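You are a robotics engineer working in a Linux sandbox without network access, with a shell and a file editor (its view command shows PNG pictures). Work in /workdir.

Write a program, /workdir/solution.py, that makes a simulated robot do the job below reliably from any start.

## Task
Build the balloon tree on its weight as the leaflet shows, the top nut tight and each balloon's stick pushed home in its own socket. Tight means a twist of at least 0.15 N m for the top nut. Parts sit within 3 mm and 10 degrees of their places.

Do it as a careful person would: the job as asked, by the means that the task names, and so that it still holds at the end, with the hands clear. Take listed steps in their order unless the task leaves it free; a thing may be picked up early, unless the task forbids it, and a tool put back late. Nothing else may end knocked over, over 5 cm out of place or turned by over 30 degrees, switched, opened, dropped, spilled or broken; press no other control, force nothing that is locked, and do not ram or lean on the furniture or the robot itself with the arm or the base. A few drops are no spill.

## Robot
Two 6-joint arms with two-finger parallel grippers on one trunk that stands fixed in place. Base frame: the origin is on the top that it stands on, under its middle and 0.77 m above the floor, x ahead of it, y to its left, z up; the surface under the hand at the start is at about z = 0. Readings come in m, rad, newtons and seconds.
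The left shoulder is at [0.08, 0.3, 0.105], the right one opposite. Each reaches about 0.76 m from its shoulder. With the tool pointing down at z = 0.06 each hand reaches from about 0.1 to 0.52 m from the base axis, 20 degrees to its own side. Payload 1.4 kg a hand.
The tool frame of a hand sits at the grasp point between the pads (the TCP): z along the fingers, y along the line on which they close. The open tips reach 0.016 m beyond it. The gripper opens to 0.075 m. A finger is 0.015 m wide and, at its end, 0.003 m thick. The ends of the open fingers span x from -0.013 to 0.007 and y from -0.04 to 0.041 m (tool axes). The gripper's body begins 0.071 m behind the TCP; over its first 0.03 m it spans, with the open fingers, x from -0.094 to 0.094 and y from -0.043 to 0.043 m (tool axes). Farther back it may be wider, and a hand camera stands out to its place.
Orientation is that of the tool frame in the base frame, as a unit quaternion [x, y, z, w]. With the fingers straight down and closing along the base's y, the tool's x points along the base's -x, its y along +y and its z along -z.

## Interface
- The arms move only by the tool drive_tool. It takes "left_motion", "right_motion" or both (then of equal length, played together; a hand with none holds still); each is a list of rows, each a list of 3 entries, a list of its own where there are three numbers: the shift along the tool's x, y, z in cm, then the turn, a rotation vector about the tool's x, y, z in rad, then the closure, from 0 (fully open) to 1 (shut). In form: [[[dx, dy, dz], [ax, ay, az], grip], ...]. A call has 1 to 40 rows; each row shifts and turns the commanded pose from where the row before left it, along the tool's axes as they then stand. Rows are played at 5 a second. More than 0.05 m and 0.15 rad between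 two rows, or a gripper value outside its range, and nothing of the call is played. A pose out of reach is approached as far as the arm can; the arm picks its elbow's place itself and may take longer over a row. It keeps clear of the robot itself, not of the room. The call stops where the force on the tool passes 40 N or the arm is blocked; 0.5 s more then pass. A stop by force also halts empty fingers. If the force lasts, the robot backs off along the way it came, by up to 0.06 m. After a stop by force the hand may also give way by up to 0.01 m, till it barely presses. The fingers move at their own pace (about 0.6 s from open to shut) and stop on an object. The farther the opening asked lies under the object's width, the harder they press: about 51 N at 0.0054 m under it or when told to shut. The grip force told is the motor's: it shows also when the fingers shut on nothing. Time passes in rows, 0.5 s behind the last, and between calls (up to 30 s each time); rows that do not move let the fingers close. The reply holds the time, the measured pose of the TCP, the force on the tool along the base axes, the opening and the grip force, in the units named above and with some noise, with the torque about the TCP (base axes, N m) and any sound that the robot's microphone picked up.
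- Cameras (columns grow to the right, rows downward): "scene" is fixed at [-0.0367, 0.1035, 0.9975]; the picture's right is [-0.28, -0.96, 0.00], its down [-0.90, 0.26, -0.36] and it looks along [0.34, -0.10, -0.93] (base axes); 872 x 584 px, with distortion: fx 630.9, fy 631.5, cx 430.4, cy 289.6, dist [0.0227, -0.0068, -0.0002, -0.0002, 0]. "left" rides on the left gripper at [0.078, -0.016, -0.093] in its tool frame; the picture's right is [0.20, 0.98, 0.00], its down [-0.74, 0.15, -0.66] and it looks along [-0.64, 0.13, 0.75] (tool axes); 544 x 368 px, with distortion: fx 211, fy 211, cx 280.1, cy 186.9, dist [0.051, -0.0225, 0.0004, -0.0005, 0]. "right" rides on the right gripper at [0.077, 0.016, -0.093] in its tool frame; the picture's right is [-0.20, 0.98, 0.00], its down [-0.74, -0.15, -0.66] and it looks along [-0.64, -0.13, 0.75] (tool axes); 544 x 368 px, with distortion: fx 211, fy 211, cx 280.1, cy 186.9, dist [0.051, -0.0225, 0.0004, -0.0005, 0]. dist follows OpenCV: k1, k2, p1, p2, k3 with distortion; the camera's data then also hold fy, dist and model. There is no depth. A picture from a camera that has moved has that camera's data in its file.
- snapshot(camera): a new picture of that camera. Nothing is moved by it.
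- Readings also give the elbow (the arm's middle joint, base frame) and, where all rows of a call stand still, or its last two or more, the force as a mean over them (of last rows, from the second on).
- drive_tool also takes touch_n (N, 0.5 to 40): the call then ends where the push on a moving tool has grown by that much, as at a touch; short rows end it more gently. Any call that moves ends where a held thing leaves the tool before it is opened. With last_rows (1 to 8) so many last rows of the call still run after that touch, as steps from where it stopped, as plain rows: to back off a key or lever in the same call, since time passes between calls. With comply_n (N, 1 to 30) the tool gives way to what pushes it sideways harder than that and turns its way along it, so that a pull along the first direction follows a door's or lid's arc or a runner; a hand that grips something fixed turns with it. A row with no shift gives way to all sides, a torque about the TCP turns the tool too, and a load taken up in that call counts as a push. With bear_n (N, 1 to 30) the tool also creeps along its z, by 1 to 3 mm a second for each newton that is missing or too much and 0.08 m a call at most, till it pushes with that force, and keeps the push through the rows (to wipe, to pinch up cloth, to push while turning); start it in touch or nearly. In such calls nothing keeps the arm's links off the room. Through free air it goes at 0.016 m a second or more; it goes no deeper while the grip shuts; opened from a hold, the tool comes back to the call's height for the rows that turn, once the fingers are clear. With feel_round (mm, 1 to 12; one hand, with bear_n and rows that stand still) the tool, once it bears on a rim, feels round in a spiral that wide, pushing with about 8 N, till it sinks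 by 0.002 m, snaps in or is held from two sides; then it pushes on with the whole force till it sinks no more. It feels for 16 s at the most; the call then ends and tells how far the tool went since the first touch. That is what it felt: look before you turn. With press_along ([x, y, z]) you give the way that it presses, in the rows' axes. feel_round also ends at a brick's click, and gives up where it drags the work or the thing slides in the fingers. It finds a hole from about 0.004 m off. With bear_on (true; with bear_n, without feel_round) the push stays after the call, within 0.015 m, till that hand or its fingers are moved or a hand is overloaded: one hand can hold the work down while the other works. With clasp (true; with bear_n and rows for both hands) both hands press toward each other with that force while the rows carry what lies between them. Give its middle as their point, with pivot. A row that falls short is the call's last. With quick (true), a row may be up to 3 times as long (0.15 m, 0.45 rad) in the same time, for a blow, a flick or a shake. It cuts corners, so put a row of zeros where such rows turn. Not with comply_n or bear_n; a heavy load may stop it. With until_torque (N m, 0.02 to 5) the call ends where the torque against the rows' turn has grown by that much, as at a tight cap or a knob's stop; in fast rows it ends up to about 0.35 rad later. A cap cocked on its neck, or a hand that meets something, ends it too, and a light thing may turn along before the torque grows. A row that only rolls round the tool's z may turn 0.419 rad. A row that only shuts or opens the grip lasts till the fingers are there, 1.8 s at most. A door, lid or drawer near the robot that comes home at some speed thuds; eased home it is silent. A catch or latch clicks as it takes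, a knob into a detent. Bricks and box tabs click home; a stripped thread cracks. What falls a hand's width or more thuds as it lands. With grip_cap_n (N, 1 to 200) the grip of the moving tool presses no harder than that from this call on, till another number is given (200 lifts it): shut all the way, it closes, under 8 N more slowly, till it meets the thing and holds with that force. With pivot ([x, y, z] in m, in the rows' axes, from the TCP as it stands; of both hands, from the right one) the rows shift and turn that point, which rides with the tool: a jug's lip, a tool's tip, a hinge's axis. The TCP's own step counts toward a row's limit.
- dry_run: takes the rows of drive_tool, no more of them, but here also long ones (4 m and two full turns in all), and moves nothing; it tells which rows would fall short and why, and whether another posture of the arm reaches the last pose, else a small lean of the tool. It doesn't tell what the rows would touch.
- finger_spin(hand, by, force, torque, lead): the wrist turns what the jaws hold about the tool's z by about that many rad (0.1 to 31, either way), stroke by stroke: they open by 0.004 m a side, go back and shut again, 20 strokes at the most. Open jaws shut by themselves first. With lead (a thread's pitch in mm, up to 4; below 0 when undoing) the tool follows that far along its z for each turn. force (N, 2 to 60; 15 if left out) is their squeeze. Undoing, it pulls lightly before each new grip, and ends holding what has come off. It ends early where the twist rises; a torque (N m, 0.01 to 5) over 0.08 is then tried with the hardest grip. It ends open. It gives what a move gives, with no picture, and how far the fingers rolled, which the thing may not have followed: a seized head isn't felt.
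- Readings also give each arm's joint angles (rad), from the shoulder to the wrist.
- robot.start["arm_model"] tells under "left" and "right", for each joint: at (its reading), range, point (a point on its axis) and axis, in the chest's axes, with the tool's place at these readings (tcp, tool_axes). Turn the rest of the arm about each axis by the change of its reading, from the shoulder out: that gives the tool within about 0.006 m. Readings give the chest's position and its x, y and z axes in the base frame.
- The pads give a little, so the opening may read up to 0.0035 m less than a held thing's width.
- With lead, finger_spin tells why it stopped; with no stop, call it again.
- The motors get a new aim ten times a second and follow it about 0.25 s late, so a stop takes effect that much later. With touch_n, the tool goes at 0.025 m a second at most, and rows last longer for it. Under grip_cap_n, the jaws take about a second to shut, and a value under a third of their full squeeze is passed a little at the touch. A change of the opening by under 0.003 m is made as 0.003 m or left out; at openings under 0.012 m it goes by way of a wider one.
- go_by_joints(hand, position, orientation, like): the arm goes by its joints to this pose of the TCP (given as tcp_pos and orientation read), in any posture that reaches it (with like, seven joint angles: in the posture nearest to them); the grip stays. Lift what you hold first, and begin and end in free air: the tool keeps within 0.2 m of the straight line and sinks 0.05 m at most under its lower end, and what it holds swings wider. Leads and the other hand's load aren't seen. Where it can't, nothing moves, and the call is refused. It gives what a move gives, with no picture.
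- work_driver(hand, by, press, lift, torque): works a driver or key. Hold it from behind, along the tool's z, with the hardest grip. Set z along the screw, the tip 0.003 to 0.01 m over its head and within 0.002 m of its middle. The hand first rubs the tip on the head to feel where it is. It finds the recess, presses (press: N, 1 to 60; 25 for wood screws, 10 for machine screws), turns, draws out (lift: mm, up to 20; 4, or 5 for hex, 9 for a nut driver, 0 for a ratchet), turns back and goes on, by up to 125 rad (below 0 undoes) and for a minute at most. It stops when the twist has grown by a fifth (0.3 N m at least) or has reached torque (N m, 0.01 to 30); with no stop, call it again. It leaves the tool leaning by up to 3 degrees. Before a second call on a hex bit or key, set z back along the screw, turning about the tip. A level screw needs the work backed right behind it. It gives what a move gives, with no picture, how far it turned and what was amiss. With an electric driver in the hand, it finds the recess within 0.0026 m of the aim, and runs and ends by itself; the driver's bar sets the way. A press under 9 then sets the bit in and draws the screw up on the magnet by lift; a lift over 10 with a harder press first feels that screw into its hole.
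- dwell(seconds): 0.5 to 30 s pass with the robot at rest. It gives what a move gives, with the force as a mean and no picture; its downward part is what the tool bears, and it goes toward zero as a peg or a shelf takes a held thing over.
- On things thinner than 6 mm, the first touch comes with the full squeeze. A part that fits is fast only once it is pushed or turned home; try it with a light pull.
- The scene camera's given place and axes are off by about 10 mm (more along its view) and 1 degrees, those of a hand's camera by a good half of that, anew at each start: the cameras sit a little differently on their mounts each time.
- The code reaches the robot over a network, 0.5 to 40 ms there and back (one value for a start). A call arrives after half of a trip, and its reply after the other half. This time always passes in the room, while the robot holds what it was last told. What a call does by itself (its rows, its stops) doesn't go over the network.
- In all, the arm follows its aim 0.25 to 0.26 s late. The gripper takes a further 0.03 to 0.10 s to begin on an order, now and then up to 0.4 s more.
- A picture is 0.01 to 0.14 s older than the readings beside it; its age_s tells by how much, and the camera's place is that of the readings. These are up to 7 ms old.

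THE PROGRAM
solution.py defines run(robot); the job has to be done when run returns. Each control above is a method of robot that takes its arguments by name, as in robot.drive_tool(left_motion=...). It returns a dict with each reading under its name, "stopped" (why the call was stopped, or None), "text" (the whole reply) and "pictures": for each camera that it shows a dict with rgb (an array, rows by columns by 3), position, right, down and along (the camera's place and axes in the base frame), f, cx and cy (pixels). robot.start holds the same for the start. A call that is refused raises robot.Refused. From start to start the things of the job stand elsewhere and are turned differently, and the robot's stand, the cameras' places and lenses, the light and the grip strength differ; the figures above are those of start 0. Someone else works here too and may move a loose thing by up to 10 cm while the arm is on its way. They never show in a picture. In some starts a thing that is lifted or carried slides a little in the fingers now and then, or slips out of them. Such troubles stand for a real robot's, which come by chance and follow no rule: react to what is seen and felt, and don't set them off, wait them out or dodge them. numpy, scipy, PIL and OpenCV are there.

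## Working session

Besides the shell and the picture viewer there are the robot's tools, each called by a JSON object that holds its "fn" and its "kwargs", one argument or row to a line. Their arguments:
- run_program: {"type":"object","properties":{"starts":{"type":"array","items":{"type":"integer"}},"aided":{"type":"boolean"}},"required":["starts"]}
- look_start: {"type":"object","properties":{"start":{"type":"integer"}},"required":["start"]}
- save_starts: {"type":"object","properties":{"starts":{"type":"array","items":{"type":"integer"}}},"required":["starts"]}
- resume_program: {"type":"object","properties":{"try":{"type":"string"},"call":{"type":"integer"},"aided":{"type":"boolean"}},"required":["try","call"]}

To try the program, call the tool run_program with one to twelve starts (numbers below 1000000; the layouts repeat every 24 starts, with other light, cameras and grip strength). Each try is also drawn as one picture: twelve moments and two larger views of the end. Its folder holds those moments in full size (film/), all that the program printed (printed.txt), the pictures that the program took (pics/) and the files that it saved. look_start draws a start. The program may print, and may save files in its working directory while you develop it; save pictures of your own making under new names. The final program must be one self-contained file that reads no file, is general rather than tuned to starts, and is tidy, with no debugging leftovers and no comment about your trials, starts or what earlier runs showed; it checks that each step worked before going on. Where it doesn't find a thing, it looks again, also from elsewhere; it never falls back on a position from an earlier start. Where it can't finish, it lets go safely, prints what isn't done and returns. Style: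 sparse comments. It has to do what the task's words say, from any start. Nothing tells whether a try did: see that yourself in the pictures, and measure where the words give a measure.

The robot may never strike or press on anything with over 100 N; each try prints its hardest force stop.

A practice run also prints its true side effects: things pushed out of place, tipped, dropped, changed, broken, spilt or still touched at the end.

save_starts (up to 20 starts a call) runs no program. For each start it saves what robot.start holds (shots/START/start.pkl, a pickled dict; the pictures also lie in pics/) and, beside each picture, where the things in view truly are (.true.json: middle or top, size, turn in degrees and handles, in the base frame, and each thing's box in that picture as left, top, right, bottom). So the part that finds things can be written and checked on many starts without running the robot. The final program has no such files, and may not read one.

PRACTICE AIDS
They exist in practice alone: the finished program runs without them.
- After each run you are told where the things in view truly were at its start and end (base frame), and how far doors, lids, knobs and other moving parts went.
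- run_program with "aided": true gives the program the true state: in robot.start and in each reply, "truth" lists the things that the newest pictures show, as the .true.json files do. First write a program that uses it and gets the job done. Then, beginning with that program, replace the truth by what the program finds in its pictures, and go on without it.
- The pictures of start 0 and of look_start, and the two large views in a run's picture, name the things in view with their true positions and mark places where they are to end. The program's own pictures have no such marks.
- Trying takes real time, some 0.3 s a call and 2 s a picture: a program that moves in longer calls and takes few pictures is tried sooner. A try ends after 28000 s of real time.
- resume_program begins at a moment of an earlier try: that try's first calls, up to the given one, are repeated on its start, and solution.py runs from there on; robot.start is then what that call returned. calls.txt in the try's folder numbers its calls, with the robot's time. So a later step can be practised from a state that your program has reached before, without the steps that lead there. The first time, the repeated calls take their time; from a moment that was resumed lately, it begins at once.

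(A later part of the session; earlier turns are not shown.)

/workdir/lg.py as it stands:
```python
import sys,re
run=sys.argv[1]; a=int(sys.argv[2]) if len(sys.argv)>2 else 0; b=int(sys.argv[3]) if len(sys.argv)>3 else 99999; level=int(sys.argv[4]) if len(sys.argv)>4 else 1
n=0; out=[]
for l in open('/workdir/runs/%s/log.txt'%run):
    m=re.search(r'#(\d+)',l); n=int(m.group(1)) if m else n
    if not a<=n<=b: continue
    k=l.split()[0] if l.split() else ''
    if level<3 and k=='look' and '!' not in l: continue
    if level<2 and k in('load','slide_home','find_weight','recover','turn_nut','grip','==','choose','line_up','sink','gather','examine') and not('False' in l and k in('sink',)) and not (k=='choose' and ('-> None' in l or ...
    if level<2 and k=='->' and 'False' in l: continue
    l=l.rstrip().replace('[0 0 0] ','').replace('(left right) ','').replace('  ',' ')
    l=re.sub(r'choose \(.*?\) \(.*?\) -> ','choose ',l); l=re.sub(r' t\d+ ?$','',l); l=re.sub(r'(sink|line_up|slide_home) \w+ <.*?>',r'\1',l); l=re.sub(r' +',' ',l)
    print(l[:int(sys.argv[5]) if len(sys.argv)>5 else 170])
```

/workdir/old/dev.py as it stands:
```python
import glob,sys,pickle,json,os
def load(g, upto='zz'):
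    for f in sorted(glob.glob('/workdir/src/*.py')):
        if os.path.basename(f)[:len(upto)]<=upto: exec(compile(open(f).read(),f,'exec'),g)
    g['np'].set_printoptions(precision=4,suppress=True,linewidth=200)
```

```bash
cd /workdir; python lg.py 039_start10 40 130 3 170 | head -40; echo == 14;  python lg.py 039_start14 40 170 3 170 | head -50
```

```text
 gather (. . . . . . .) -> purple[311 273 4]/t1 purple[190 149 4]/t0 teal[396 215 3]/t0 teal[174 249 4]/t0 pink[324 170 4]/t1 pink[241 306 4]/t0 bow[ 296 -331 13]/t0 nut[
== ck #47 t96 cpu 15 wall 121
stand_weight #48
 best_stand -> [267 -20 0] yaw -15 from [267 -20 0] yaw -15, [0.62 0.61 0.85 0.73 0.91 0.89 0.78 0.9 0.9 0.91 0.91 0.87 0.91] #48 t96 cpu10
== ck #49 t107 cpu 25 wall 140
examine bow #50
 look #55 r+r: weight 87/0.24
 gather (. . .) {'bow': 1} -> bow[ 296 -332 12]/t0 missing {'star': 1} #56
 look #56 r+r: bow 178/0.52 weight 87/0.25
== ck #57 t118 cpu 26 wall 155
examine sleeve #58
 look #62 r+r: weight 74/0.49
 gather (. . .) {'sleeve': 1} -> sleeve[397 -77 12]/t0 missing {'star': 1} #63
 look #63 r+r: sleeve 163/0.60 weight 75/0.49
== ck #64 t131 cpu 27 wall 170
examine sleeve #65
 look #69 r+r:
 gather (. . .) {'sleeve': 1} -> sleeve[ 361 -358 12]/t89 missing {'star': 1} #70
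 look #70 r+r: sleeve 162/0.56
== ck #71 t141 cpu 28 wall 184
choose (<lower sleeve> sleeve left body/a48/z4 [398 -77 12] None) #72
take left sleeve body/a48/z4 [398 -77 12] 200 #72
 look #75 l: sleeve 69/0.07! weight 129/0.05!
 !! the weight is not where it was (in grip) #75
== ck (trouble) #76
recover #76
 locate weight -> False [267 -20 0] #81
 take_stock #81
 tour #81
 look #126 l+l+l+l+l+l+l+l+l+l+r+r+r+r+r+r+r+r+r+r+s: purple 654/0.25 purple 574/0.27 teal 740/0.28 teal 550/0.26 pink 666/0.28 pink 673/0.31 nut 432/0.58 hub4 1565/0.62 
 gather (. . . . . . .) -> star[385 305 4]/t1 missing {} #126
== ck #127 t243 cpu 33 wall 296
examine sleeve #128
== 14
 gather (. . . . . . .) -> purple[345 285 5]/t2 purple[202 175 5]/t1 teal[ 444 -123 4]/t83 teal[166 732 10]/t86 pink[346 176 5]/t2 pink[273 320 5]/t2 star[418 320 3]/t0 b
== ck #47 t95 cpu 12 wall 115
stand_weight #48
 best_stand -> [220 40 0] yaw 0 from [258 -20 0] yaw 106, [0.56 0.53 0.91 0.69 0.8 0.86 0.74 0.85 0.82 0.91 0.7 0.89 0.91] #48 t95 cpu11
 take left weight rod/a11/z85 [258 -20 0] #48
 look #51 l: weight 304/0.03!
 !! the weight is not where it was (in grip) #51
== ck (trouble) #52
recover #52
 look #57 s+l+r: weight 583/0.04!
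 locate weight -> True [194 39 0] #57
== ck #58 t119 cpu 24 wall 162
stand_weight #59
 best_stand -> [220 -40 0] yaw 180 from [194 38 0] yaw 106, [0.61 0.55 0.87 0.73 0.8 0.91 0.75 0.82 0.87 0.69 0.9 0.91 0.89] #59 t119 cpu9
 take left weight rod/a11/z85 [194 38 0] #59
 !! the left arm was held up (in take) #60
== ck (trouble) #60
recover #60
 locate weight -> False [195 38 0] #65
== ck #66 t137 cpu 34 wall 186
stand_weight #67
 best_stand -> [200 -20 0] yaw -30 from [195 38 0] yaw 106, [0.59 0.42 0.91 0.74 0.87 0.88 0.84 0.69 0.83 0.91 0.87 0.68 0.86] #67 t137 cpu9
 take right weight rod/a48/z70 [195 38 0] #68
 look #71 r: weight 333/0.17!
 !! the weight is not where it was (in grip) #71
== ck (trouble) #72
recover #72
 locate weight -> False [195 38 0] #77
== ck #78 t161 cpu 44 wall 217
stand_weight #79
 best_stand -> [220 -40 0] yaw 180 from [195 38 0] yaw 106, [0.66 0.52 0.84 0.77 0.8 0.89 0.75 0.74 0.85 0.69 0.9 0.91 0.89] #79 t161 cpu9
 take left weight rod/a11/z85 [195 38 0] #80
 !! the left arm was held up (in take) #81
== ck (trouble) #81
recover #81
 locate weight -> False [195 38 0] #86
== ck #87 t184 cpu 53 wall 244
stand_weight #88
 best_stand -> [220 -40 0] yaw 180 from [195 38 0] yaw 106, [0.57 0.52 0.91 0.63 0.8 0.89 0.76 0.8 0.87 0.69 0.9 0.91 0.89] #88 t184 cpu9
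 take left weight rod/a11/z85 [195 38 0] #88
 !! the left arm was held up (in take) #89
== ck (trouble) #89
recover #89
 locate weight -> False [195 38 0] #94
== ck #95 t196 cpu 62 wall 265
stand_weight #96
 best_stand -> [220 -40 0] yaw 180 from [195 38 0] yaw 106, [0.58 0.49 0.91 0.69 0.8 0.88 0.75 0.85 0.73 0.69 0.9 0.91 0.89] #96 t196 cpu9
 take left weight rod/a11/z85 [195 38 0] #96
 !! the left arm was held up (in take) #97
== ck (trouble) #97
```

```bash
cd /workdir; ls; wc -l src/*.py; cat exp3.py; cat x.py
```

```text
__pycache__
armarm.pkl
armarm2.pkl
cams.pkl
colours.pkl
dev.py
dim.json
e1.py
e2.py
ed.py
exp0.py
exp1.py
exp2.py
exp3.py
exp4.py
fr.pkl
lg.py
mont.py
nutfaces.pkl
o0.txt
o1.txt
off.py
old
pics
rt0.pkl
rt1.pkl
runs
s1.txt
s2.txt
shots
sim.py
simall.sh
simlog
sol.py
solution.py
src
start0
t13.py
t15.py
t20.py
t21.py
t22.py
t23.py
t24.py
t25.py
t26.py
t27.py
t28.py
t29.py
t30.py
t31.py
t32.py
t33.py
t34.py
t35.py
t36.py
t37.py
t38.py
t39.py
t40.py
t41.py
t42.py
t43.py
t44.py
t45.py
t46.py
t47.py
t48.py
t49.py
t50.py
t51.py
t52.py
t53.py
t54.py
t55.py
t56.py
t57.py
t58.py
t59.py
t60.py
t61.py
t62.py
t63.py
t64.py
t65.py
t66.py
t67.py
truth.py
v
vw.py
wpose.pkl
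x.py
   177 src/a_geom.py
    43 src/b0_paint.py
   140 src/b1_shape.py
   153 src/c_models.py
   165 src/d_sight.py
   208 src/e_world.py
   311 src/f_find.py
   170 src/g_room.py
   261 src/h_arms.py
   173 src/i_plan.py
   234 src/j_watch.py
   240 src/k_job.py
   201 src/l_plan.py
   361 src/m_build.py
    12 src/n_run.py
  2849 total
from x import *
import x
_sh=Builder.slide_home
def slide_home(s,h,p,S,c):
    r=_sh(s,h,p,S,c)
    if r and p.kind=='purple' and s.arms[h].gap<.008 and not getattr(s,'pushed',0) and int(os.getcwd().split('start')[-1])%2==0:
        s.pushed=1; axis=(s.site(p)@S)[:3,2]
        for f in (8,14,20,26,26,0):
            s.lean(h,-f*axis); say('PUSH',f,rel(s,h,p,S),now(s))
        s.world.loosen(s.weight,9*NUDGED); s.check_load(h,c); say('PUSH after',rel(s,h,p,S),true(s,'purple','weight'))
    return r
Builder.slide_home=slide_home
def run(robot):
    TROUBLE[1]=8; WALL[0]=4200; full(robot)
"""Dev harness: logging wrappers, checkpoints, resume."""
import dev,pickle,os,sys,glob,traceback,resource; from sol import *
import sol
from off import KIND,draw
T0=time.time()
U=np.array([1e3,1e3,1e3,57.3,57.3,57.3])
TROUBLE=[0,5]; WALL=[4800]; LOG=[None]; DEPTH=[0]; PICS=[True]
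def say(*a):
    s='  '*DEPTH[0]+' '.join(str(x) for x in a)
    if LOG[0]: LOG[0].write(s+'\n'); LOG[0].flush()
    else: print(s)
dev.print=say
def now(job):
    r=job.robot
    return '#%d t%.0f'%(r.n,next((l[2]['t'] for l in r.log[::-1] if 't' in l[2]),0)) if r is not None and hasattr(r,'log') else ''
def save(job,tag=None):
    r=job.robot
    if r.log and 't' not in r.log[-1][2]: job.call('dwell',seconds=.5)
    job.robot=None; tag=tag or 'ck%04d'%r.n
    job.rng=RNG.bit_generator.state; pickle.dump((r.n,job),open(tag+'.pkl','wb')); job.robot=r
    if r.log: open('ck.txt','a').write('%s %d %.3f %s\n'%(tag,r.n,r.log[-1][2]['t'],key(r.log[-1][2])))
def key(r): return ','.join('%.3f'%x for h in HANDS for x in r[h+'_tcp_pos'])
def offline(run,tag):
    if isinstance(tag,int): tag='ck%04d'%tag
    return pickle.load(open('/workdir/runs/%s/%s.pkl'%(run,tag),'rb'))[1]
def resumed(robot):
    S=os.getcwd().split('_')[-1]; best=None; k=np.array(key(robot.start).split(','),float)
    for f in sorted(glob.glob('/workdir/runs/*_%s/ck.txt'%S)):
        for l in open(f):
            tag,n,t,kk=l.split(); d=abs(float(t)-robot.start['t'])/100+np.abs(np.array(kk.split(','),float)-k).max()
            if best is None or d<=best[0]: best=d,os.path.dirname(f)+'/'+tag+'.pkl'
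    n,job=pickle.load(open(best[1],'rb')); job.robot=dev.Rec(robot,n); RNG.bit_generator.state=job.rng; say('resumed',best); return job
def desc(g):
    z=(inv(g.spot)@g.G)[:3,2]; return '%s/a%d/z%.0f'%(g.name,np.degrees(np.arctan2(z[0],-z[2])),g.spot[2,3]*1e3)
def short(a):
    if isinstance(a,Thing): return a.kind
    if isinstance(a,Place): return '<%s>'%a.name
    if isinstance(a,Grasp): return desc(a)
    if isinstance(a,np.ndarray): return str((a[:3,3]*1e3).round().astype(int)) if a.shape==(4,4) else str(a.round(3)) if a.size<7 else '..'
    if isinstance(a,(list,tuple)): return '('+' '.join(map(short,a[:7]))+')'
    if isinstance(a,float): return '%.4g'%a
    if isinstance(a,(Shape,Shot)): return '.'
    return str(a)
def true(job,*kinds): return ' | '.join('%s %s y%s t%s'%(KIND[t['name']],[round(c*1e3) for c in t['centre']],t.get('yaw'),t.get('tilt')) for t in job.robot.truth or [] if KIND.get(t['name']) in kinds)
def wrap_method(name,enter=True,after=None):
    cls=next(c for c in Builder.__mro__ if name in vars(c)); f=vars(cls)[name]
    def g(s,*a,**k):
        t0=time.process_time(); head='%s %s'%(name,' '.join(map(short,a)))
        if enter: say(head,now(s))
        DEPTH[0]+=1
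        try: r=f(s,*a,**k)
        except Setback as e:
            if not getattr(e,'told',0): e.told=1; say('!! %s (in %s) %s'%(e,name,now(s)))
            raise
        finally: DEPTH[0]-=1
        if after: say(('  -> ' if enter else head+' -> ')+after(s,r,*a),'' if enter else now(s),'cpu%.0f'%(time.process_time()-t0) if time.process_time()-t0>3 else '')
        return r
    setattr(cls,name,g)
def arm(s,h): a=s.arms[h]; return 'gap%.1f F%s'%(a.gap*1e3,a.force.round().astype(int))
def rel(s,h,place,S): return 'rel%s %s'%((untwist(inv(s.site(place)@S)@s.where(s.held(h)))*U).round(1),arm(s,h))
for n in 'survey stand_weight take hand_over set_down screw_nut recover take_stock tour examine inspect look_over stand_down brace'.split(): wrap_method(n)
wrap_method('put',True,lambda s,r,h,p:'off %s TRUE %s'%((untwist(inv(s.site(p))@s.where(s.placed[p]))*U).round(1),true(s,p.kind,'weight')))
wrap_method('best_stand',False,lambda s,r:'%s yaw %d from %s yaw %d, %s'%(short(r),np.degrees(heading(r[:3,0])),short(s.weight.T),np.degrees(heading(s.weight.T[:3,0])),np.round(max(s.debug[0])[2][::-1],2)))
wrap_method('choose',False,lambda s,r,*a:short(r)+' spin'*s.any_spin+' effort'*(s.tries>20))
wrap_method('locate',False,lambda s,r,b:'%s %s'%(r,short(b.T)))
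wrap_method('gather',False,lambda s,r,*a:' '.join('%s%s/t%d'%(t.kind,short(t.T),np.degrees(angle(t.T[:3,2],EZ))) for t in r)+' missing %s'%s.missing())
wrap_method('line_up',False,lambda s,r,h,p,S,c:rel(s,h,p,S))
wrap_method('sink',False,lambda s,r,h,p,S,up,j:'%s %s'%(r,rel(s,h,p,S)))
_fi=Builder.feel_in
def feel_in(s,h,p,S,mouth):
    tr=[]; _o=s.offset
    def off(t,p,S,*a):
        D=inv(s.site(p)@S)@s.where(t); b=apply(D,[0,0,t.shape.corners[:,2].min()]); tr.append('%.1f,%.1f,%.1f'%(b[0]*1e3,b[1]*1e3,(D[2,3]-mouth)*1e3)); return _o(t,p,S,*a)
    s.offset=off
    try: r=_fi(s,h,p,S,mouth)
    finally: del s.offset
    say('feel_in',r,' '.join(tr),arm(s,h),now(s)); return r
Builder.feel_in=feel_in
wrap_method('slide_home',False,lambda s,r,h,p,S,c:'%s %s'%(r,rel(s,h,p,S)))
_do=Handler.draw_out
def draw_out(s,h,foot,depth):
    n=s.robot.n; T=s.tool(h); r=_do(s,h,foot,depth); say('draw_out',r,'steps',s.robot.n-n,((apply(s.tool(h),foot)-apply(T,foot))*1e3).round(1),arm(s,h),now(s)); return r
Handler.draw_out=draw_out
_sf=Rig.set_free_gap
def set_free_gap(s,h,gap):
    n=s.robot.n; T=s.tool(h)
    try: _sf(s,h,gap)
    except Setback as e: say('!! %s (in set_free_gap) %s'%(e,now(s))); e.told=1; raise
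    if s.robot.n>n+1: say('backed off',h,((s.tool(h)-T)[:3,3]*1e3).round(),now(s))
Rig.set_free_gap=set_free_gap
_rx=Rig.relax
def relax(s,h):
    q={k:a.q for k,a in s.arms.items()}; _rx(s,h); d=[np.abs(a.q-q[k]).max() for k,a in s.arms.items()]
    if max(d)>.012: say('relax moved',h,np.round(d,3),now(s))
Rig.relax=relax
_ft=Handler.fetch
def fetch(s,h,t,g,T):
    _ft(s,h,t,g,T); say('fetched block %d/%.2f board %d/%.2f'%(s.block.seen,s.block.agreement,s.board.seen,s.board.agreement))
Handler.fetch=fetch
wrap_method('grip',False,lambda s,r,h,t,*a:arm(s,h))
wrap_method('tighten',False,lambda s,r,h,idle:'%s Mz %s'%(r,[l[2][h+'_wrist_torque'][2] for l in s.robot.log[-12:]]))
wrap_method('turn_nut',False,lambda s,r,*a:'%.2f'%r)
_cl=Handler.check_load
def check_load(s,h,*a):
    t=s.held(h); T=t.T
    try: _cl(s,h,*a)
    finally: say('load',t.kind,'moved',(untwist(t.T@inv(T))*U).round(1),arm(s,h))
Handler.check_load=check_load
_study=Watcher.study
def study(s,shots,things):
    lost=_study(s,shots,things); shown=list(dict.fromkeys([*things,*s.tree(),*lost]))
    if shots and shots[0].camera!='scene' or lost:
        say('look #%d %s:'%(s.robot.n,'+'.join(x.camera[0] for x in shots)),' '.join('%s %d/%.2f%s'%(t.kind,t.seen,t.agreement,'!'*(t in lost)) for t in shown if t.seen and (t in things or t in lost or t is s.weight or t.agreement<.15 and t.seen>40)))
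    for x in shots if PICS[0] and len(shots)<5 else []:
        if x.camera=='scene' and not lost: continue
        es=[]; B=s.bodies(HANDS)+[(t.shape,s.where(t)) for t in s.world.things if t.parent in HANDS]
        for t in shown:
            T=s.where(t); e=Edges(x,t.shape,T,x.bodies+[b for b in B if norm(b[1]-T).max()>1e-9])
            if e.count>2: e.place(T); e.search(np.full(e.count,1.5)); es.append(e)
        cv2.imwrite('look_%s.jpg'%x.n,draw(x,es,2 if x.camera!='scene' else 1.25))
    return lost
Watcher.study=study
_snap=Rig.snap
def snap(s,c):
    x=_snap(s,c); x.n='%d%s'%(s.robot.n,c[0])
    pickle.dump((x.n,c,x.stance,x.f,x.centre,x.k,x.gain,cv2.imencode('.png',x.rgb,[cv2.IMWRITE_PNG_COMPRESSION,1])[1]),open('raw_%s.pkl'%x.n,'wb')); return x
def raw(run,n):
    n,c,st,f,ce,k,gain,png=pickle.load(open('/workdir/runs/%s/raw_%s.pkl'%(run,n),'rb'))
    x=Shot(c,dict(rgb=cv2.imdecode(png,1),f=f[0],fy=f[1],cx=ce[0],cy=ce[1],dist=k,along=EZ,right=EX,position=0*EZ),st); x.gain,x.n=gain,n; return x
_play=Rig.play
def play(s,h,aims,**o):
    a=s.arms[h]; q0,a0,w0,n0=a.q,a.aim,a.way,s.robot.n; r=_play(s,h,aims,**o)
    pickle.dump(dict(n=s.robot.n,n0=n0,h=h,q0=q0,a0=a0,w0=w0,aims=np.array(aims),q=a.q,F=a.force,M=r[h+'_wrist_torque'],gap=a.gap,t=r['t'],by=[f.name for f in traceback.extract_stack(limit=9) if 'sol.py' in f.filename][::-1],truth=r.get('truth') if len(aims)>999 else None),open('moves.pkl','ab')); return r
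Rig.play=play
def moves(run):
    f=open('/workdir/runs/%s/moves.pkl'%run,'rb'); out=[]
    while True:
        try: out.append(pickle.load(f))
        except EOFError: return out
Rig.snap=snap
_adv=Builder.advance
def advance(s):
    save(s); say('== ck',now(s),'cpu %.0f wall %.0f'%(time.process_time(),time.time()-T0))
    if time.time()-T0>WALL[0]: raise RuntimeError('out of wall time')
    return _adv(s)
Builder.advance=advance
_rec=Builder.recover
def recover(s):
    TROUBLE[0]+=1
    if TROUBLE[0]>TROUBLE[1]: raise RuntimeError('too many setbacks')
    s.in_trouble=True; save(s); s.in_trouble=False; say('== ck (trouble)',now(s)); return _rec(s)
Builder.recover=recover
def shot_of(run,n,cam):
    import json; f='/workdir/runs/%s/pics/%03d_%s'%(run,n,cam); p=json.load(open(f+'.json')); p['rgb']=cv2.imread(f+'.png')[...,::-1]; return p
def full(robot,steps=None):
    LOG[0]=open('log.txt','w'); job=None
    try:
        if robot.start['t']>0: job=resumed(robot)
        else: job=Builder(dev.Rec(robot)); job.survey()
        if steps: steps(job)
        else:
            if getattr(job,'in_trouble',False): job.recover()
            job.build(); job.stand_down()
        print('undone',job.undone(),now(job),'cpu %.0f'%time.process_time(),'rss %d'%(resource.getrusage(0).ru_maxrss/1024))
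    except Exception:
        print(''.join(traceback.format_exc().splitlines(True)[-3:])); say(traceback.format_exc())
        if job: save(job,'crash')
```

```bash
cd /workdir; cat src/g_room.py src/h_arms.py
```

```text
# ---------------------------------------------------------------- keeping clear of things

def beads(a, b, n, radius):
    return np.c_[np.linspace(a, b, n), np.full(n, radius)]


def finger_beads():
    cuts = [(0.016, -0.005, 0.003), (0.011, -0.009, 0.003), (0.006, -0.013, 0.0037), (0, -0.018, 0.0045), (-0.006, -0.023, 0.006),
            (-0.013, -0.028, 0.008), (-0.021, -0.033, 0.0105), (-0.03, -0.04, 0.014), (-0.04, -0.047, 0.019), (-0.05, -0.058, 0.022)]
    out = []
    for z, back, thick in cuts:
        r = min(thick, 0.008) / 2
        out.append(beads([0.007 - r, r, min(z, 0.016 - r)], [back + 0.002, r, min(z, 0.016 - r)], 2 + int(-back / 0.014), r))
        if thick > 0.01:
            out.append([[0.007 - r, thick - r, z, r], [back / 2, thick * 0.7 - r, z, r]])
    return np.vstack(out)


FINGER_BEADS = finger_beads()
HAND_BEADS = np.vstack([beads([x, -0.048, -0.076], [x, 0.048, -0.076], 5, 0.014) for x in (0.002, -0.025, -0.055, -0.082)]
                       + [beads([-0.044, 0, -0.105], [-0.044, 0, -0.166], 3, 0.036)])
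CAMERA_BEADS = np.vstack([beads([0.01, 0.005, -0.125], [0.062, 0.014, -0.108], 4, 0.011), [[0.084, 0.017, -0.101, 0.019]]])
LINK_BEADS = {1: beads([0, 0, 0.07], [0, 0, 0.264], 5, 0.046),
              2: np.vstack([beads([-0.06, 0, 0.07], [-0.06, 0, 0.21], 4, 0.038), [[-0.055, 0, 0.01, 0.052]]]),
              3: np.vstack([[[0, 0, 0, 0.04]], beads([-0.06, 0, 0.025], [-0.06, 0, 0.074], 2, 0.038)])}
FIXTURES = [(limb(drum(0.055, 0, 0.055, 0.09, 8) + [0.03, 0, 0], drum(0.03, 0, 0.03, 0.7, 8) + [0.01, 0, 0]), np.eye(4)),
            (limb(brick((-0.1, 0.7), (-0.95, -0.63), (0, 0.4))), np.eye(4)),
            (limb(brick((0.72, 1), (-1, 1), (0, 1))), np.eye(4))] + [
            (limb(brick((0.02, 0.1), (y - 0.102, y + 0.102), (0, 0.02))), np.eye(4)) for y in (-0.3, 0.3)]


def shape_beads(shape):
    if not hasattr(shape, 'beads'):
        P = np.array(spread_out(np.vstack([shape.corners, shape.P]), 70))
        shape.beads = np.c_[P, np.zeros(len(P))]
    return shape.beads


def tool_beads(hand, gap, load=None):
    """Spheres (x, y, z, radius) that fill the hand and its load, in the tool's frame."""
    finger = FINGER_BEADS + [0, gap / 2, 0, 0]
    parts = [finger, finger * [1, -1, 1, 1], HAND_BEADS, CAMERA_BEADS * [1, -1 if hand == 'left' else 1, 1, 1]]
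    if load is not None:
        shape, T = load
        parts.append(np.c_[apply(T, shape_beads(shape)[:, :3]), shape_beads(shape)[:, 3]])
    return np.vstack(parts)


def hand_bodies(tool, gap):
    return [(FINGER, T) for T in finger_poses(tool, gap)] + [(PALM, tool), (LINKS[5], tool)]


def arm_bodies(frames, gap):
    return hand_bodies(frames[5], gap) + list(zip(LINKS[:5], frames))


def clearance_of(P, radius, bodies, table=True):
    """The least distance from each set of spheres to the bodies and the table."""
    flat = P.reshape(-1, 3)
    d = np.minimum(flat[:, 2], FAR) if table else np.full(len(flat), FAR)
    low, high = flat.min(0), flat.max(0)
    for shape, T in bodies:
        corners = apply(T, shape.corners)
        a, b = corners.min(0) - FAR, corners.max(0) + FAR
        if (a < high).all() and (b > low).all():
            i = np.flatnonzero((flat[:, 1] > a[1]) & (flat[:, 1] < b[1]) & (flat[:, 0] > a[0]) & (flat[:, 0] < b[0]) & (flat[:, 2] < b[2]))
            d[i] = np.minimum(d[i], shape.distance((flat[i] - T[:3, 3]) @ T[:3, :3]))
    return np.minimum((np.where(d < FAR - 1e-6, d, 1).reshape(P.shape[:-1]) - radius).min(-1), 0.06)


def posture_margin(q):
    """How far (rad, roughly) joint readings are from the joints' ends and from folding the arm onto itself."""
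    reach = 0.02 + UPPER * np.sin(q[..., 1]) + (ry(q[..., 1] + q[..., 2]) @ FOREARM)[..., 0] + WRIST * np.sin(q[..., 1:4].sum(-1))
    ends = np.minimum(q - Q_LOW, Q_HIGH - q).min(-1)
    return np.min([ends, 4 * (reach - 0.095), 2.85 - q[..., 2], q[..., 2] - 0.5, 1.35 - np.abs(q[..., 4] - PI / 2)], 0)


class Room:
    """The obstacles for one arm; joint angles here are the true ones, not the readings."""

    def __init__(self, hand, world, bodies, gap, load=None):
        self.hand, self.stand, self.bodies = hand, world.stand(hand), bodies + FIXTURES
        self.offset, self.beads = world.error[hand][:6], tool_beads(hand, gap, load)

    def margin(self, q):
        return posture_margin(q - self.offset)

    def solve(self, T):
        q, within = ik(self.hand, inv(self.stand) @ T)
        return q, np.where(within, self.margin(q), -1)

    def tool(self, q):
        return self.stand @ fk(self.hand, q)

    def clearance(self, q, beads=None):
        q, beads = np.atleast_2d(q), self.beads if beads is None else beads
        if not len(q):
            return np.zeros(0)
        frames = [self.stand @ F for F in links(self.hand, q)]
        hand = apply(frames[5], beads[:, :3])
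        P = np.concatenate([hand] + [apply(frames[k], b[:, :3]) for k, b in LINK_BEADS.items()], 1)
        radius = np.concatenate([beads[:, 3]] + [b[:, 3] + 0.004 for b in LINK_BEADS.values()])
        own = clearance_of((hand - frames[1][:, None, :3, 3]) @ frames[1][:, :3, :3], beads[:, 3], [(LINKS[1], np.eye(4))], False)
        base = (norm(hand[..., :2] - frames[0][:, None, :2, 3]) - beads[:, 3]).min(1) - 0.06
        return np.min([clearance_of(P, radius, self.bodies), own - 0.01, base], 0)

    def apart(self, q, other, other_q):
        """The least distance between this arm's links and any part of another arm."""
        frames = other.stand @ links(other.hand, other_q)
        P = np.vstack([apply(frames[5], other.beads[:, :3])] + [apply(frames[k], b[:, :3]) for k, b in LINK_BEADS.items()])
        radius = np.concatenate([other.beads[:, 3]] + [b[:, 3] for b in LINK_BEADS.values()])
        return clearance_of(P, radius, list(zip(LINKS[:5], self.stand @ links(self.hand, q))), False)

    def passable(self, a, b, ends, margin):
        """Whether the straight way in joint space is free; near the ends of the trip it may be as tight as they are."""
        q = np.linspace(a, b, int(np.abs(b - a).max() / 0.04) + 2)
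        need = np.full(len(q), margin)
        room = np.full(len(q), 0.06)
        for end, clear in ends:
            away = np.abs(q - end).max(1)
            need = np.minimum(need, clear - 0.002 + 0.04 * away)
            room = np.minimum(room, self.margin(end) - 0.02 + 0.3 * away)
        if (self.margin(q) < room).any():
            return False
        return all((self.clearance(q[k]) >= need[k]).all() for k in (slice(2, None, 5), slice(None)))

    def step_out(self, q):
        """A posture near q in which the arm is freer."""
        n, T = 40, self.tool(q)
        size = RNG.uniform(0.3, 1.6)
        turns = Rotation.from_rotvec(RNG.normal(size=(n, 3)) * 0.09 * size).as_matrix()
        shifts = (RNG.normal(size=(n, 3)) * 0.014 + RNG.random((n, 1)) * 0.04 * EZ - RNG.random((n, 1)) * 0.03 * T[:3, 2]) * size
        near = np.vstack([self.solve(pose(None, shifts) @ T @ pose(turns))[0], q + RNG.normal(size=(n // 2, 6)) * 0.1 * size])
        worth = np.minimum(self.clearance(near), 0.15 * self.margin(near) + 0.01) + 0.1 * self.tool(near)[:, 2, 3]
        return near[np.argmax(worth)]

    def route(self, start, goal, margin=0.02, tries=200):
        """Waypoints from start to goal (two trees grown toward each other), or None."""
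        ends = list(zip((start, goal), self.clearance([start, goal])))

        def free(a, b):
            return self.passable(a, b, ends, margin)

        if free(start, goal):
            return [start, goal]
        trees = [[[start]], [[goal]]]
        for k in range(tries):
            mine, other = trees[k % 2], trees[1 - k % 2]
            if k < 16 or k % 6 < 2:
                path = mine[-1 if k < 16 else RNG.integers(len(mine))]
                aim = self.step_out(path[-1])
            else:
                aim = start + RNG.random(6) * (goal - start) + RNG.normal(size=6) * [0.3, 0.3, 0.4, 0.4, 0.4, 0.5] - [0, 0.15, 0.15, 0, 0, 0]
                if k % 6 < 4:
                    aim[1:4] = RNG.uniform([-0.7, 0.7, 0.3], [0, 1.5, 1.4])
                path = min(mine, key=lambda p: norm(p[-1] - aim))
                aim = path[-1] + (aim - path[-1]) * min(1, RNG.uniform(0.3, 1) / norm(aim - path[-1]))
            if not free(path[-1], aim):
                continue
            mine.append(path + [aim])
            for back in sorted(other, key=lambda p: norm(p[-1] - aim))[:2]:
                if free(aim, back[-1]):
                    way = (mine[-1] + back[::-1])[::-1 if k % 2 else 1]
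                    short = [0]
                    while short[-1] < len(way) - 1:
                        short.append(next(j for j in range(len(way) - 1, short[-1], -1) if j == short[-1] + 1 or free(way[short[-1]], way[j])))
                    return [way[j] for j in short]
        return None


# ---------------------------------------------------------------- moving the arms

HOME = np.array([0, -0.12, 1.42, 1.26, PI / 2, 0])
PARK = np.array([-0.8, -0.37, 1.62, 1.26, PI / 2, 0])
FRICTION = np.array([0.48, 0.54, 0.67, 0.1, 0.112, 0.14])
LOAD_FRICTION = np.array([0.12, 0.133, 0.123, 0.07, 0.2, 0.12])
JERK = np.array([0.004, 0.0025, 0.003, 0.0035, 0.0025, 0.003])
STIFFNESS = np.array([80, 80, 80, 10, 10, 10])
WIDE, NARROW = 0.075, 0.014
OTHER = {'left': 'right', 'right': 'left'}


class Setback(Exception):
    """A step didn't go as planned."""


def read_joints(hand, reading):
    """The joint angles, made finer by the reading of the tool's pose."""
    q = np.delete(reading[hand + '_joint angles'], 2)
    T = fk(hand, q)
    R = Rotation.from_quat(reading[hand + '_orientation']).as_matrix()
    weight = np.repeat([7.0, 1.0], 3)
    J = jacobian(hand, q) * weight[:, None]
    miss = np.r_[reading[hand + '_tcp_pos'] - T[:3, 3], rlog(R @ T[:3, :3].T)] * weight
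    return q + np.linalg.solve(J.T @ J + np.eye(6), J.T @ miss)


def lag_of(hand, q, effort=0):
    """How far an aim has to be ahead of each joint to move it."""
    return (FRICTION + LOAD_FRICTION * np.abs(effort - gravity_torque(hand, q))) / STIFFNESS


class Arm:
    """One arm's readings, and what it was last told."""

    def __init__(self, hand, reading):
        self.hand, self.grip, self.way = hand, 0.0, np.zeros(6)
        self.q = read_joints(hand, reading)
        self.note(reading)
        self.aim = self.q

    def note(self, reading):
        q = read_joints(self.hand, reading)
        self.way = np.clip(self.way + (q - self.q) / np.maximum(BACKLASH, 0.002), -1, 1)
        self.q, self.gap = q, reading[self.hand + '_finger_gap']
        self.force = np.array(reading.get(self.hand + '_mean force', reading[self.hand + '_ft_force']))

    def stance(self):
        return Stance(self.hand, self.q, self.way, self.gap)


def rows_between(hand, aims, grip):
    T = fk(hand, np.array(aims))
    return [[(100 * d[:3]).tolist(), d[3:].tolist(), float(grip)] for d in map(untwist, inv(T[:-1]) @ T[1:])]


def in_rows(hand, start, aims):
    """The aims, with more put between those that are too far apart for a row."""
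    out = [start]
    for aim in aims:
        step = untwist(inv(fk(hand, out[-1])) @ fk(hand, aim))
        n = 1.2 * max(norm(step[:3]) / 0.049, norm(step[3:]) / 0.148)
        out += list(np.linspace(out[-1], aim, int(n) + 2)[1:]) if n > 1.2 else [aim]
    return out[1:]


def eased(hand, a, b):
    """Joint aims from a to b, one a row, that start and end slowly."""
    T = fk(hand, np.linspace(a, b, 13))
    D = np.array([untwist(step) for step in inv(T[:-1]) @ T[1:]])
    rows = 12 * max(norm(D[:, :3]).max() / 0.046, norm(D[:, 3:]).max() / 0.14, np.abs(b - a).max() / 12 / 0.16)
    n = int(np.ceil(rows)) + 2
    speed = np.minimum(np.minimum(np.arange(n) + 1, n - np.arange(n)), 2.0)
    return list(a + np.cumsum(speed)[:, None] / speed.sum() * (b - a))


class Rig:
    """The robot, with the estimate of where it and the things truly are."""

    def __init__(self, robot):
        self.robot, self.world, self.gains = robot, World(robot.start), {}
        self.arms = {hand: Arm(hand, robot.start) for hand in HANDS}
        self.unknown, self.ignored = [], []

    def call(self, name, **arguments):
        reading = getattr(self.robot, name)(**arguments)
        for arm in self.arms.values():
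            before = arm.q
            arm.note(reading)
            self.world.wander(arm.hand, norm(arm.q - before))
        return reading

    def stances(self):
        return {hand: arm.stance() for hand, arm in self.arms.items()}

    def posture(self, hand):
        return self.world.true_q(hand, self.arms[hand].stance())

    def tool(self, hand):
        return self.world.stand(hand) @ fk(hand, self.posture(hand))

    def where(self, thing):
        if thing.parent is None:
            return thing.T
        return (self.where(thing.parent) if isinstance(thing.parent, Thing) else self.tool(thing.parent)) @ thing.T

    def held(self, hand):
        return next((thing for thing in self.world.things if thing.parent == hand), None)

    def bodies(self, but=()):
        """Shapes and poses of all things and both arms, except the ones named."""
        out = [(thing.shape, self.where(thing)) for thing in self.world.things
               if thing not in (*but, *self.ignored) and thing.parent not in but]
        for hand in HANDS:
            if hand not in but:
                out += arm_bodies(self.world.stand(hand) @ links(hand, self.posture(hand)), self.arms[hand].gap)
        return out + self.unknown

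    def room(self, hand, but=(), gap=None, laden=True):
        load = self.held(hand) if laden else None
        return Room(hand, self.world, self.bodies((hand, *but)), self.arms[hand].gap if gap is None else gap,
                    load and (load.shape, load.T))

    def snap(self, camera):
        shot = Shot(camera, self.robot.snapshot(camera=camera)['pictures'][camera], self.stances())
        shot.gain = self.gains.get(camera, shot.gain)
        self.world.aim(shot)
        shot.blank([], afresh=True)
        return shot

    def play(self, hand, aims, **options):
        """Send the joints these aims, one a row."""
        arm = self.arms[hand]
        aims = in_rows(hand, arm.aim, np.clip(aims, Q_LOW + 0.005, Q_HIGH - 0.005))
        for first in range(0, len(aims), 40):
            part = aims[first:first + 40]
            reading = self.call('drive_tool', **{hand + '_motion': rows_between(hand, [arm.aim] + part, arm.grip)}, **options)
            arm.aim = arm.q if reading['stopped'] else part[-1]
            if reading['stopped']:
                break
            if 'out of reach' in reading['text']:
                self.relax(hand)
                break
        return reading

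    def relax(self, hand):
        """Take the commanded pose back to where the arm stands."""
        arm = self.arms[hand]
        q, T = arm.q, fk(hand, arm.q)
        try:
            self.call('go_by_joints', hand=hand, position=T[:3, 3].tolist(),
                      orientation=Rotation.from_matrix(T[:3, :3]).as_quat().tolist(), like=np.insert(q, 2, 0).tolist())
            arm.aim = q
        except self.robot.Refused as refusal:
            print('Setback:', refusal)

    def follow(self, hand, path, force=np.zeros(3), **options):
        """Go through true joint angles, one a row; each aim is ahead by what friction and the tool's force take."""
        arm, path = self.arms[hand], np.array(path)
        way, slack, aims = np.zeros(6), arm.way, []
        for q, step in zip(path, np.diff(path, axis=0, prepend=[self.posture(hand)])):
            way, slack = np.clip(way + step / 0.0015, -1, 1), np.clip(slack + step / 0.001, -1, 1)
            effort = force @ jacobian(hand, q)[:3]
            ahead = lag_of(hand, q, effort) * way + effort * (1 / STIFFNESS + np.r_[0, FLEX])
            aims.append(q - Stance(hand, q, slack, 0).terms @ self.world.error[hand] + ahead)
        reading = self.play(hand, aims, **options)
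        if not reading['stopped']:
            arm.way = np.where(np.ptp(path, axis=0) > 0.02, slack, arm.way)
        return reading

    def make_room(self, hand, tools):
        """Send the other arm away if it is near where this one is going."""
        other = OTHER[hand]
        room = Room(hand, self.world, [], WIDE)
        q = room.solve(np.array(tools))[0]
        alone = room.clearance(q)
        room.bodies += self.bodies((hand, None, *(thing for thing in self.world.things if thing.parent != other)))
        if (room.clearance(q) < np.minimum(alone, 0.045) - 1e-4).any():
            route = self.way_to(other, PARK)
            if not route:
                self.travel(hand, PARK)
            self.travel(other, PARK, route)

    def way_to(self, hand, goal, margins=(0.02, 0.02, 0.012)):
        room, start = self.room(hand), self.posture(hand)
        return next(filter(None, (room.route(start, goal, margin) for margin in margins)), None)

    def travel(self, hand, goal, route=None):
        """Go to a posture by a free way; the other arm makes room if it has to and is free to."""
        other = OTHER[hand]
        route = route or self.way_to(hand, goal)
        if not route and not self.held(other) and norm(self.arms[other].q - PARK) > 0.2:
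            away = self.way_to(other, PARK)
            if away:
                self.travel(other, PARK, away)
        route = route or self.way_to(hand, goal, (0.02, 0.012, 0.012, 0.008, 0.008, 0.008))
        if not route:
            raise Setback('no free way for the %s arm' % hand)
        path = [q for a, b in zip(route, route[1:]) for q in eased(hand, a, b) + [b]]
        stopped = self.follow(hand, path)['stopped']
        miss = untwist(inv(fk(hand, goal)) @ fk(hand, self.posture(hand)))
        if stopped or norm(miss[:3]) > 0.015 or norm(miss[3:]) > 0.08:
            raise Setback('the %s arm was held up' % hand)

    def glide(self, hand, goal, step=0.008, about=np.eye(4), **options):
        """Take the tool to a pose; the frame that it turns about, given in its own, goes straight."""
        start = self.tool(hand)
        change = untwist(inv(start) @ goal)
        n = int(max(norm(change[:3]) / step, norm(change[3:]) / (8 * step))) + 1
        path, margin = self.room(hand).solve(np.array([blend(start @ about, goal @ about, k / n) for k in range(1, n + 1)]) @ inv(about))
        if margin.min() < -0.05:
            raise Setback('the %s arm cannot reach there' % hand)
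        return self.follow(hand, path, **options)

    def servo(self, hand, goal, point=np.zeros(3), axis=EZ, within=0.0006, lever=0.02, tries=5, along=0.35):
        """Bring a point of the tool to where the goal has it. Joints move in jerks, so only those that help are moved."""
        arm = self.arms[hand]
        weigh = np.zeros((6, 6))
        weigh[:3, :3], weigh[3:, 3:] = np.eye(3) - (1 - along) * np.outer(axis, axis), lever * np.eye(3)
        choices = np.array(np.unravel_index(np.arange(1, 64), [2] * 6)).T
        for attempt in range(tries + 1):
            T = self.tool(hand)
            miss = weigh @ np.r_[apply(goal, point) - apply(T, point), rlog(goal[:3, :3] @ T[:3, :3].T)]
            if norm(miss) < within or attempt == tries:
                return norm(miss)
            J = jacobian(hand, self.posture(hand))
            J[:3] += np.cross(J[3:].T, T[:3, :3] @ point).T
            jerk = JERK * np.hypot(norm(J[:3].T - 0.65 * np.outer(axis @ J[:3], axis)), lever)
            J = weigh @ J
            steps = [np.linalg.solve((J * used).T @ (J * used) + 1e-5 * np.eye(6), (J * used).T @ miss) for used in choices]
            step = min(steps, key=lambda s: norm(miss - J @ s) ** 2 + np.sum(
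                (jerk * (s != 0) * np.where(s * arm.way < 0, 1.4, 1)) ** 2))
            way, lag, full = np.sign(step), arm.aim - arm.q, lag_of(hand, arm.q)
            ahead = way * np.where(way * lag > 0.5 * full, np.minimum(way * lag, full + 0.007), 0.9 * full)
            self.play(hand, [arm.q + np.where(way, step + BACKLASH * (way - arm.way) + ahead, np.clip(lag, -0.6 * full, 0.6 * full))])

    def set_gap(self, hand, gap, **options):
        arm = self.arms[hand]
        letting_go, arm.grip = arm.grip == 1 and gap > 0, float(np.clip(1 - gap / WIDE, 0, 1))
        self.play(hand, [arm.aim], **options)
        if letting_go:
            self.relax(hand)
        return arm.gap

    def set_free_gap(self, hand, gap):
        """Open or narrow the empty fingers, in a posture where they touch nothing by it."""
        before, room, T = self.arms[hand].gap, self.room(hand), self.tool(hand)
        if abs(before - gap) < 0.002:
            return
        B = np.vstack([tool_beads(hand, between)[:2 * len(FINGER_BEADS)] for between in np.linspace(before, gap, 8)])
        if clearance_of(apply(T, B[:, :3]), B[:, 3], room.bodies) < 0.005:
            tools = np.array([shifted(backed(T, back), up * EZ) for up in (0, 0.02, 0.05) for back in (0.02, 0.04, 0.06, 0)])
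            q, margin = room.solve(tools)
            q = q[(margin > 0.05) & (clearance_of(apply(tools, B[:, :3]), B[:, 3], room.bodies) > 0.01) & (room.clearance(q) > 0.01)]
            route = len(q) and self.way_to(hand, q[0])
            self.travel(hand, q[0] if route else PARK, route)
        if self.set_gap(hand, gap) > gap + 0.005:
            self.set_gap(hand, before)
            raise Setback('something is between the %s fingers' % hand)
```

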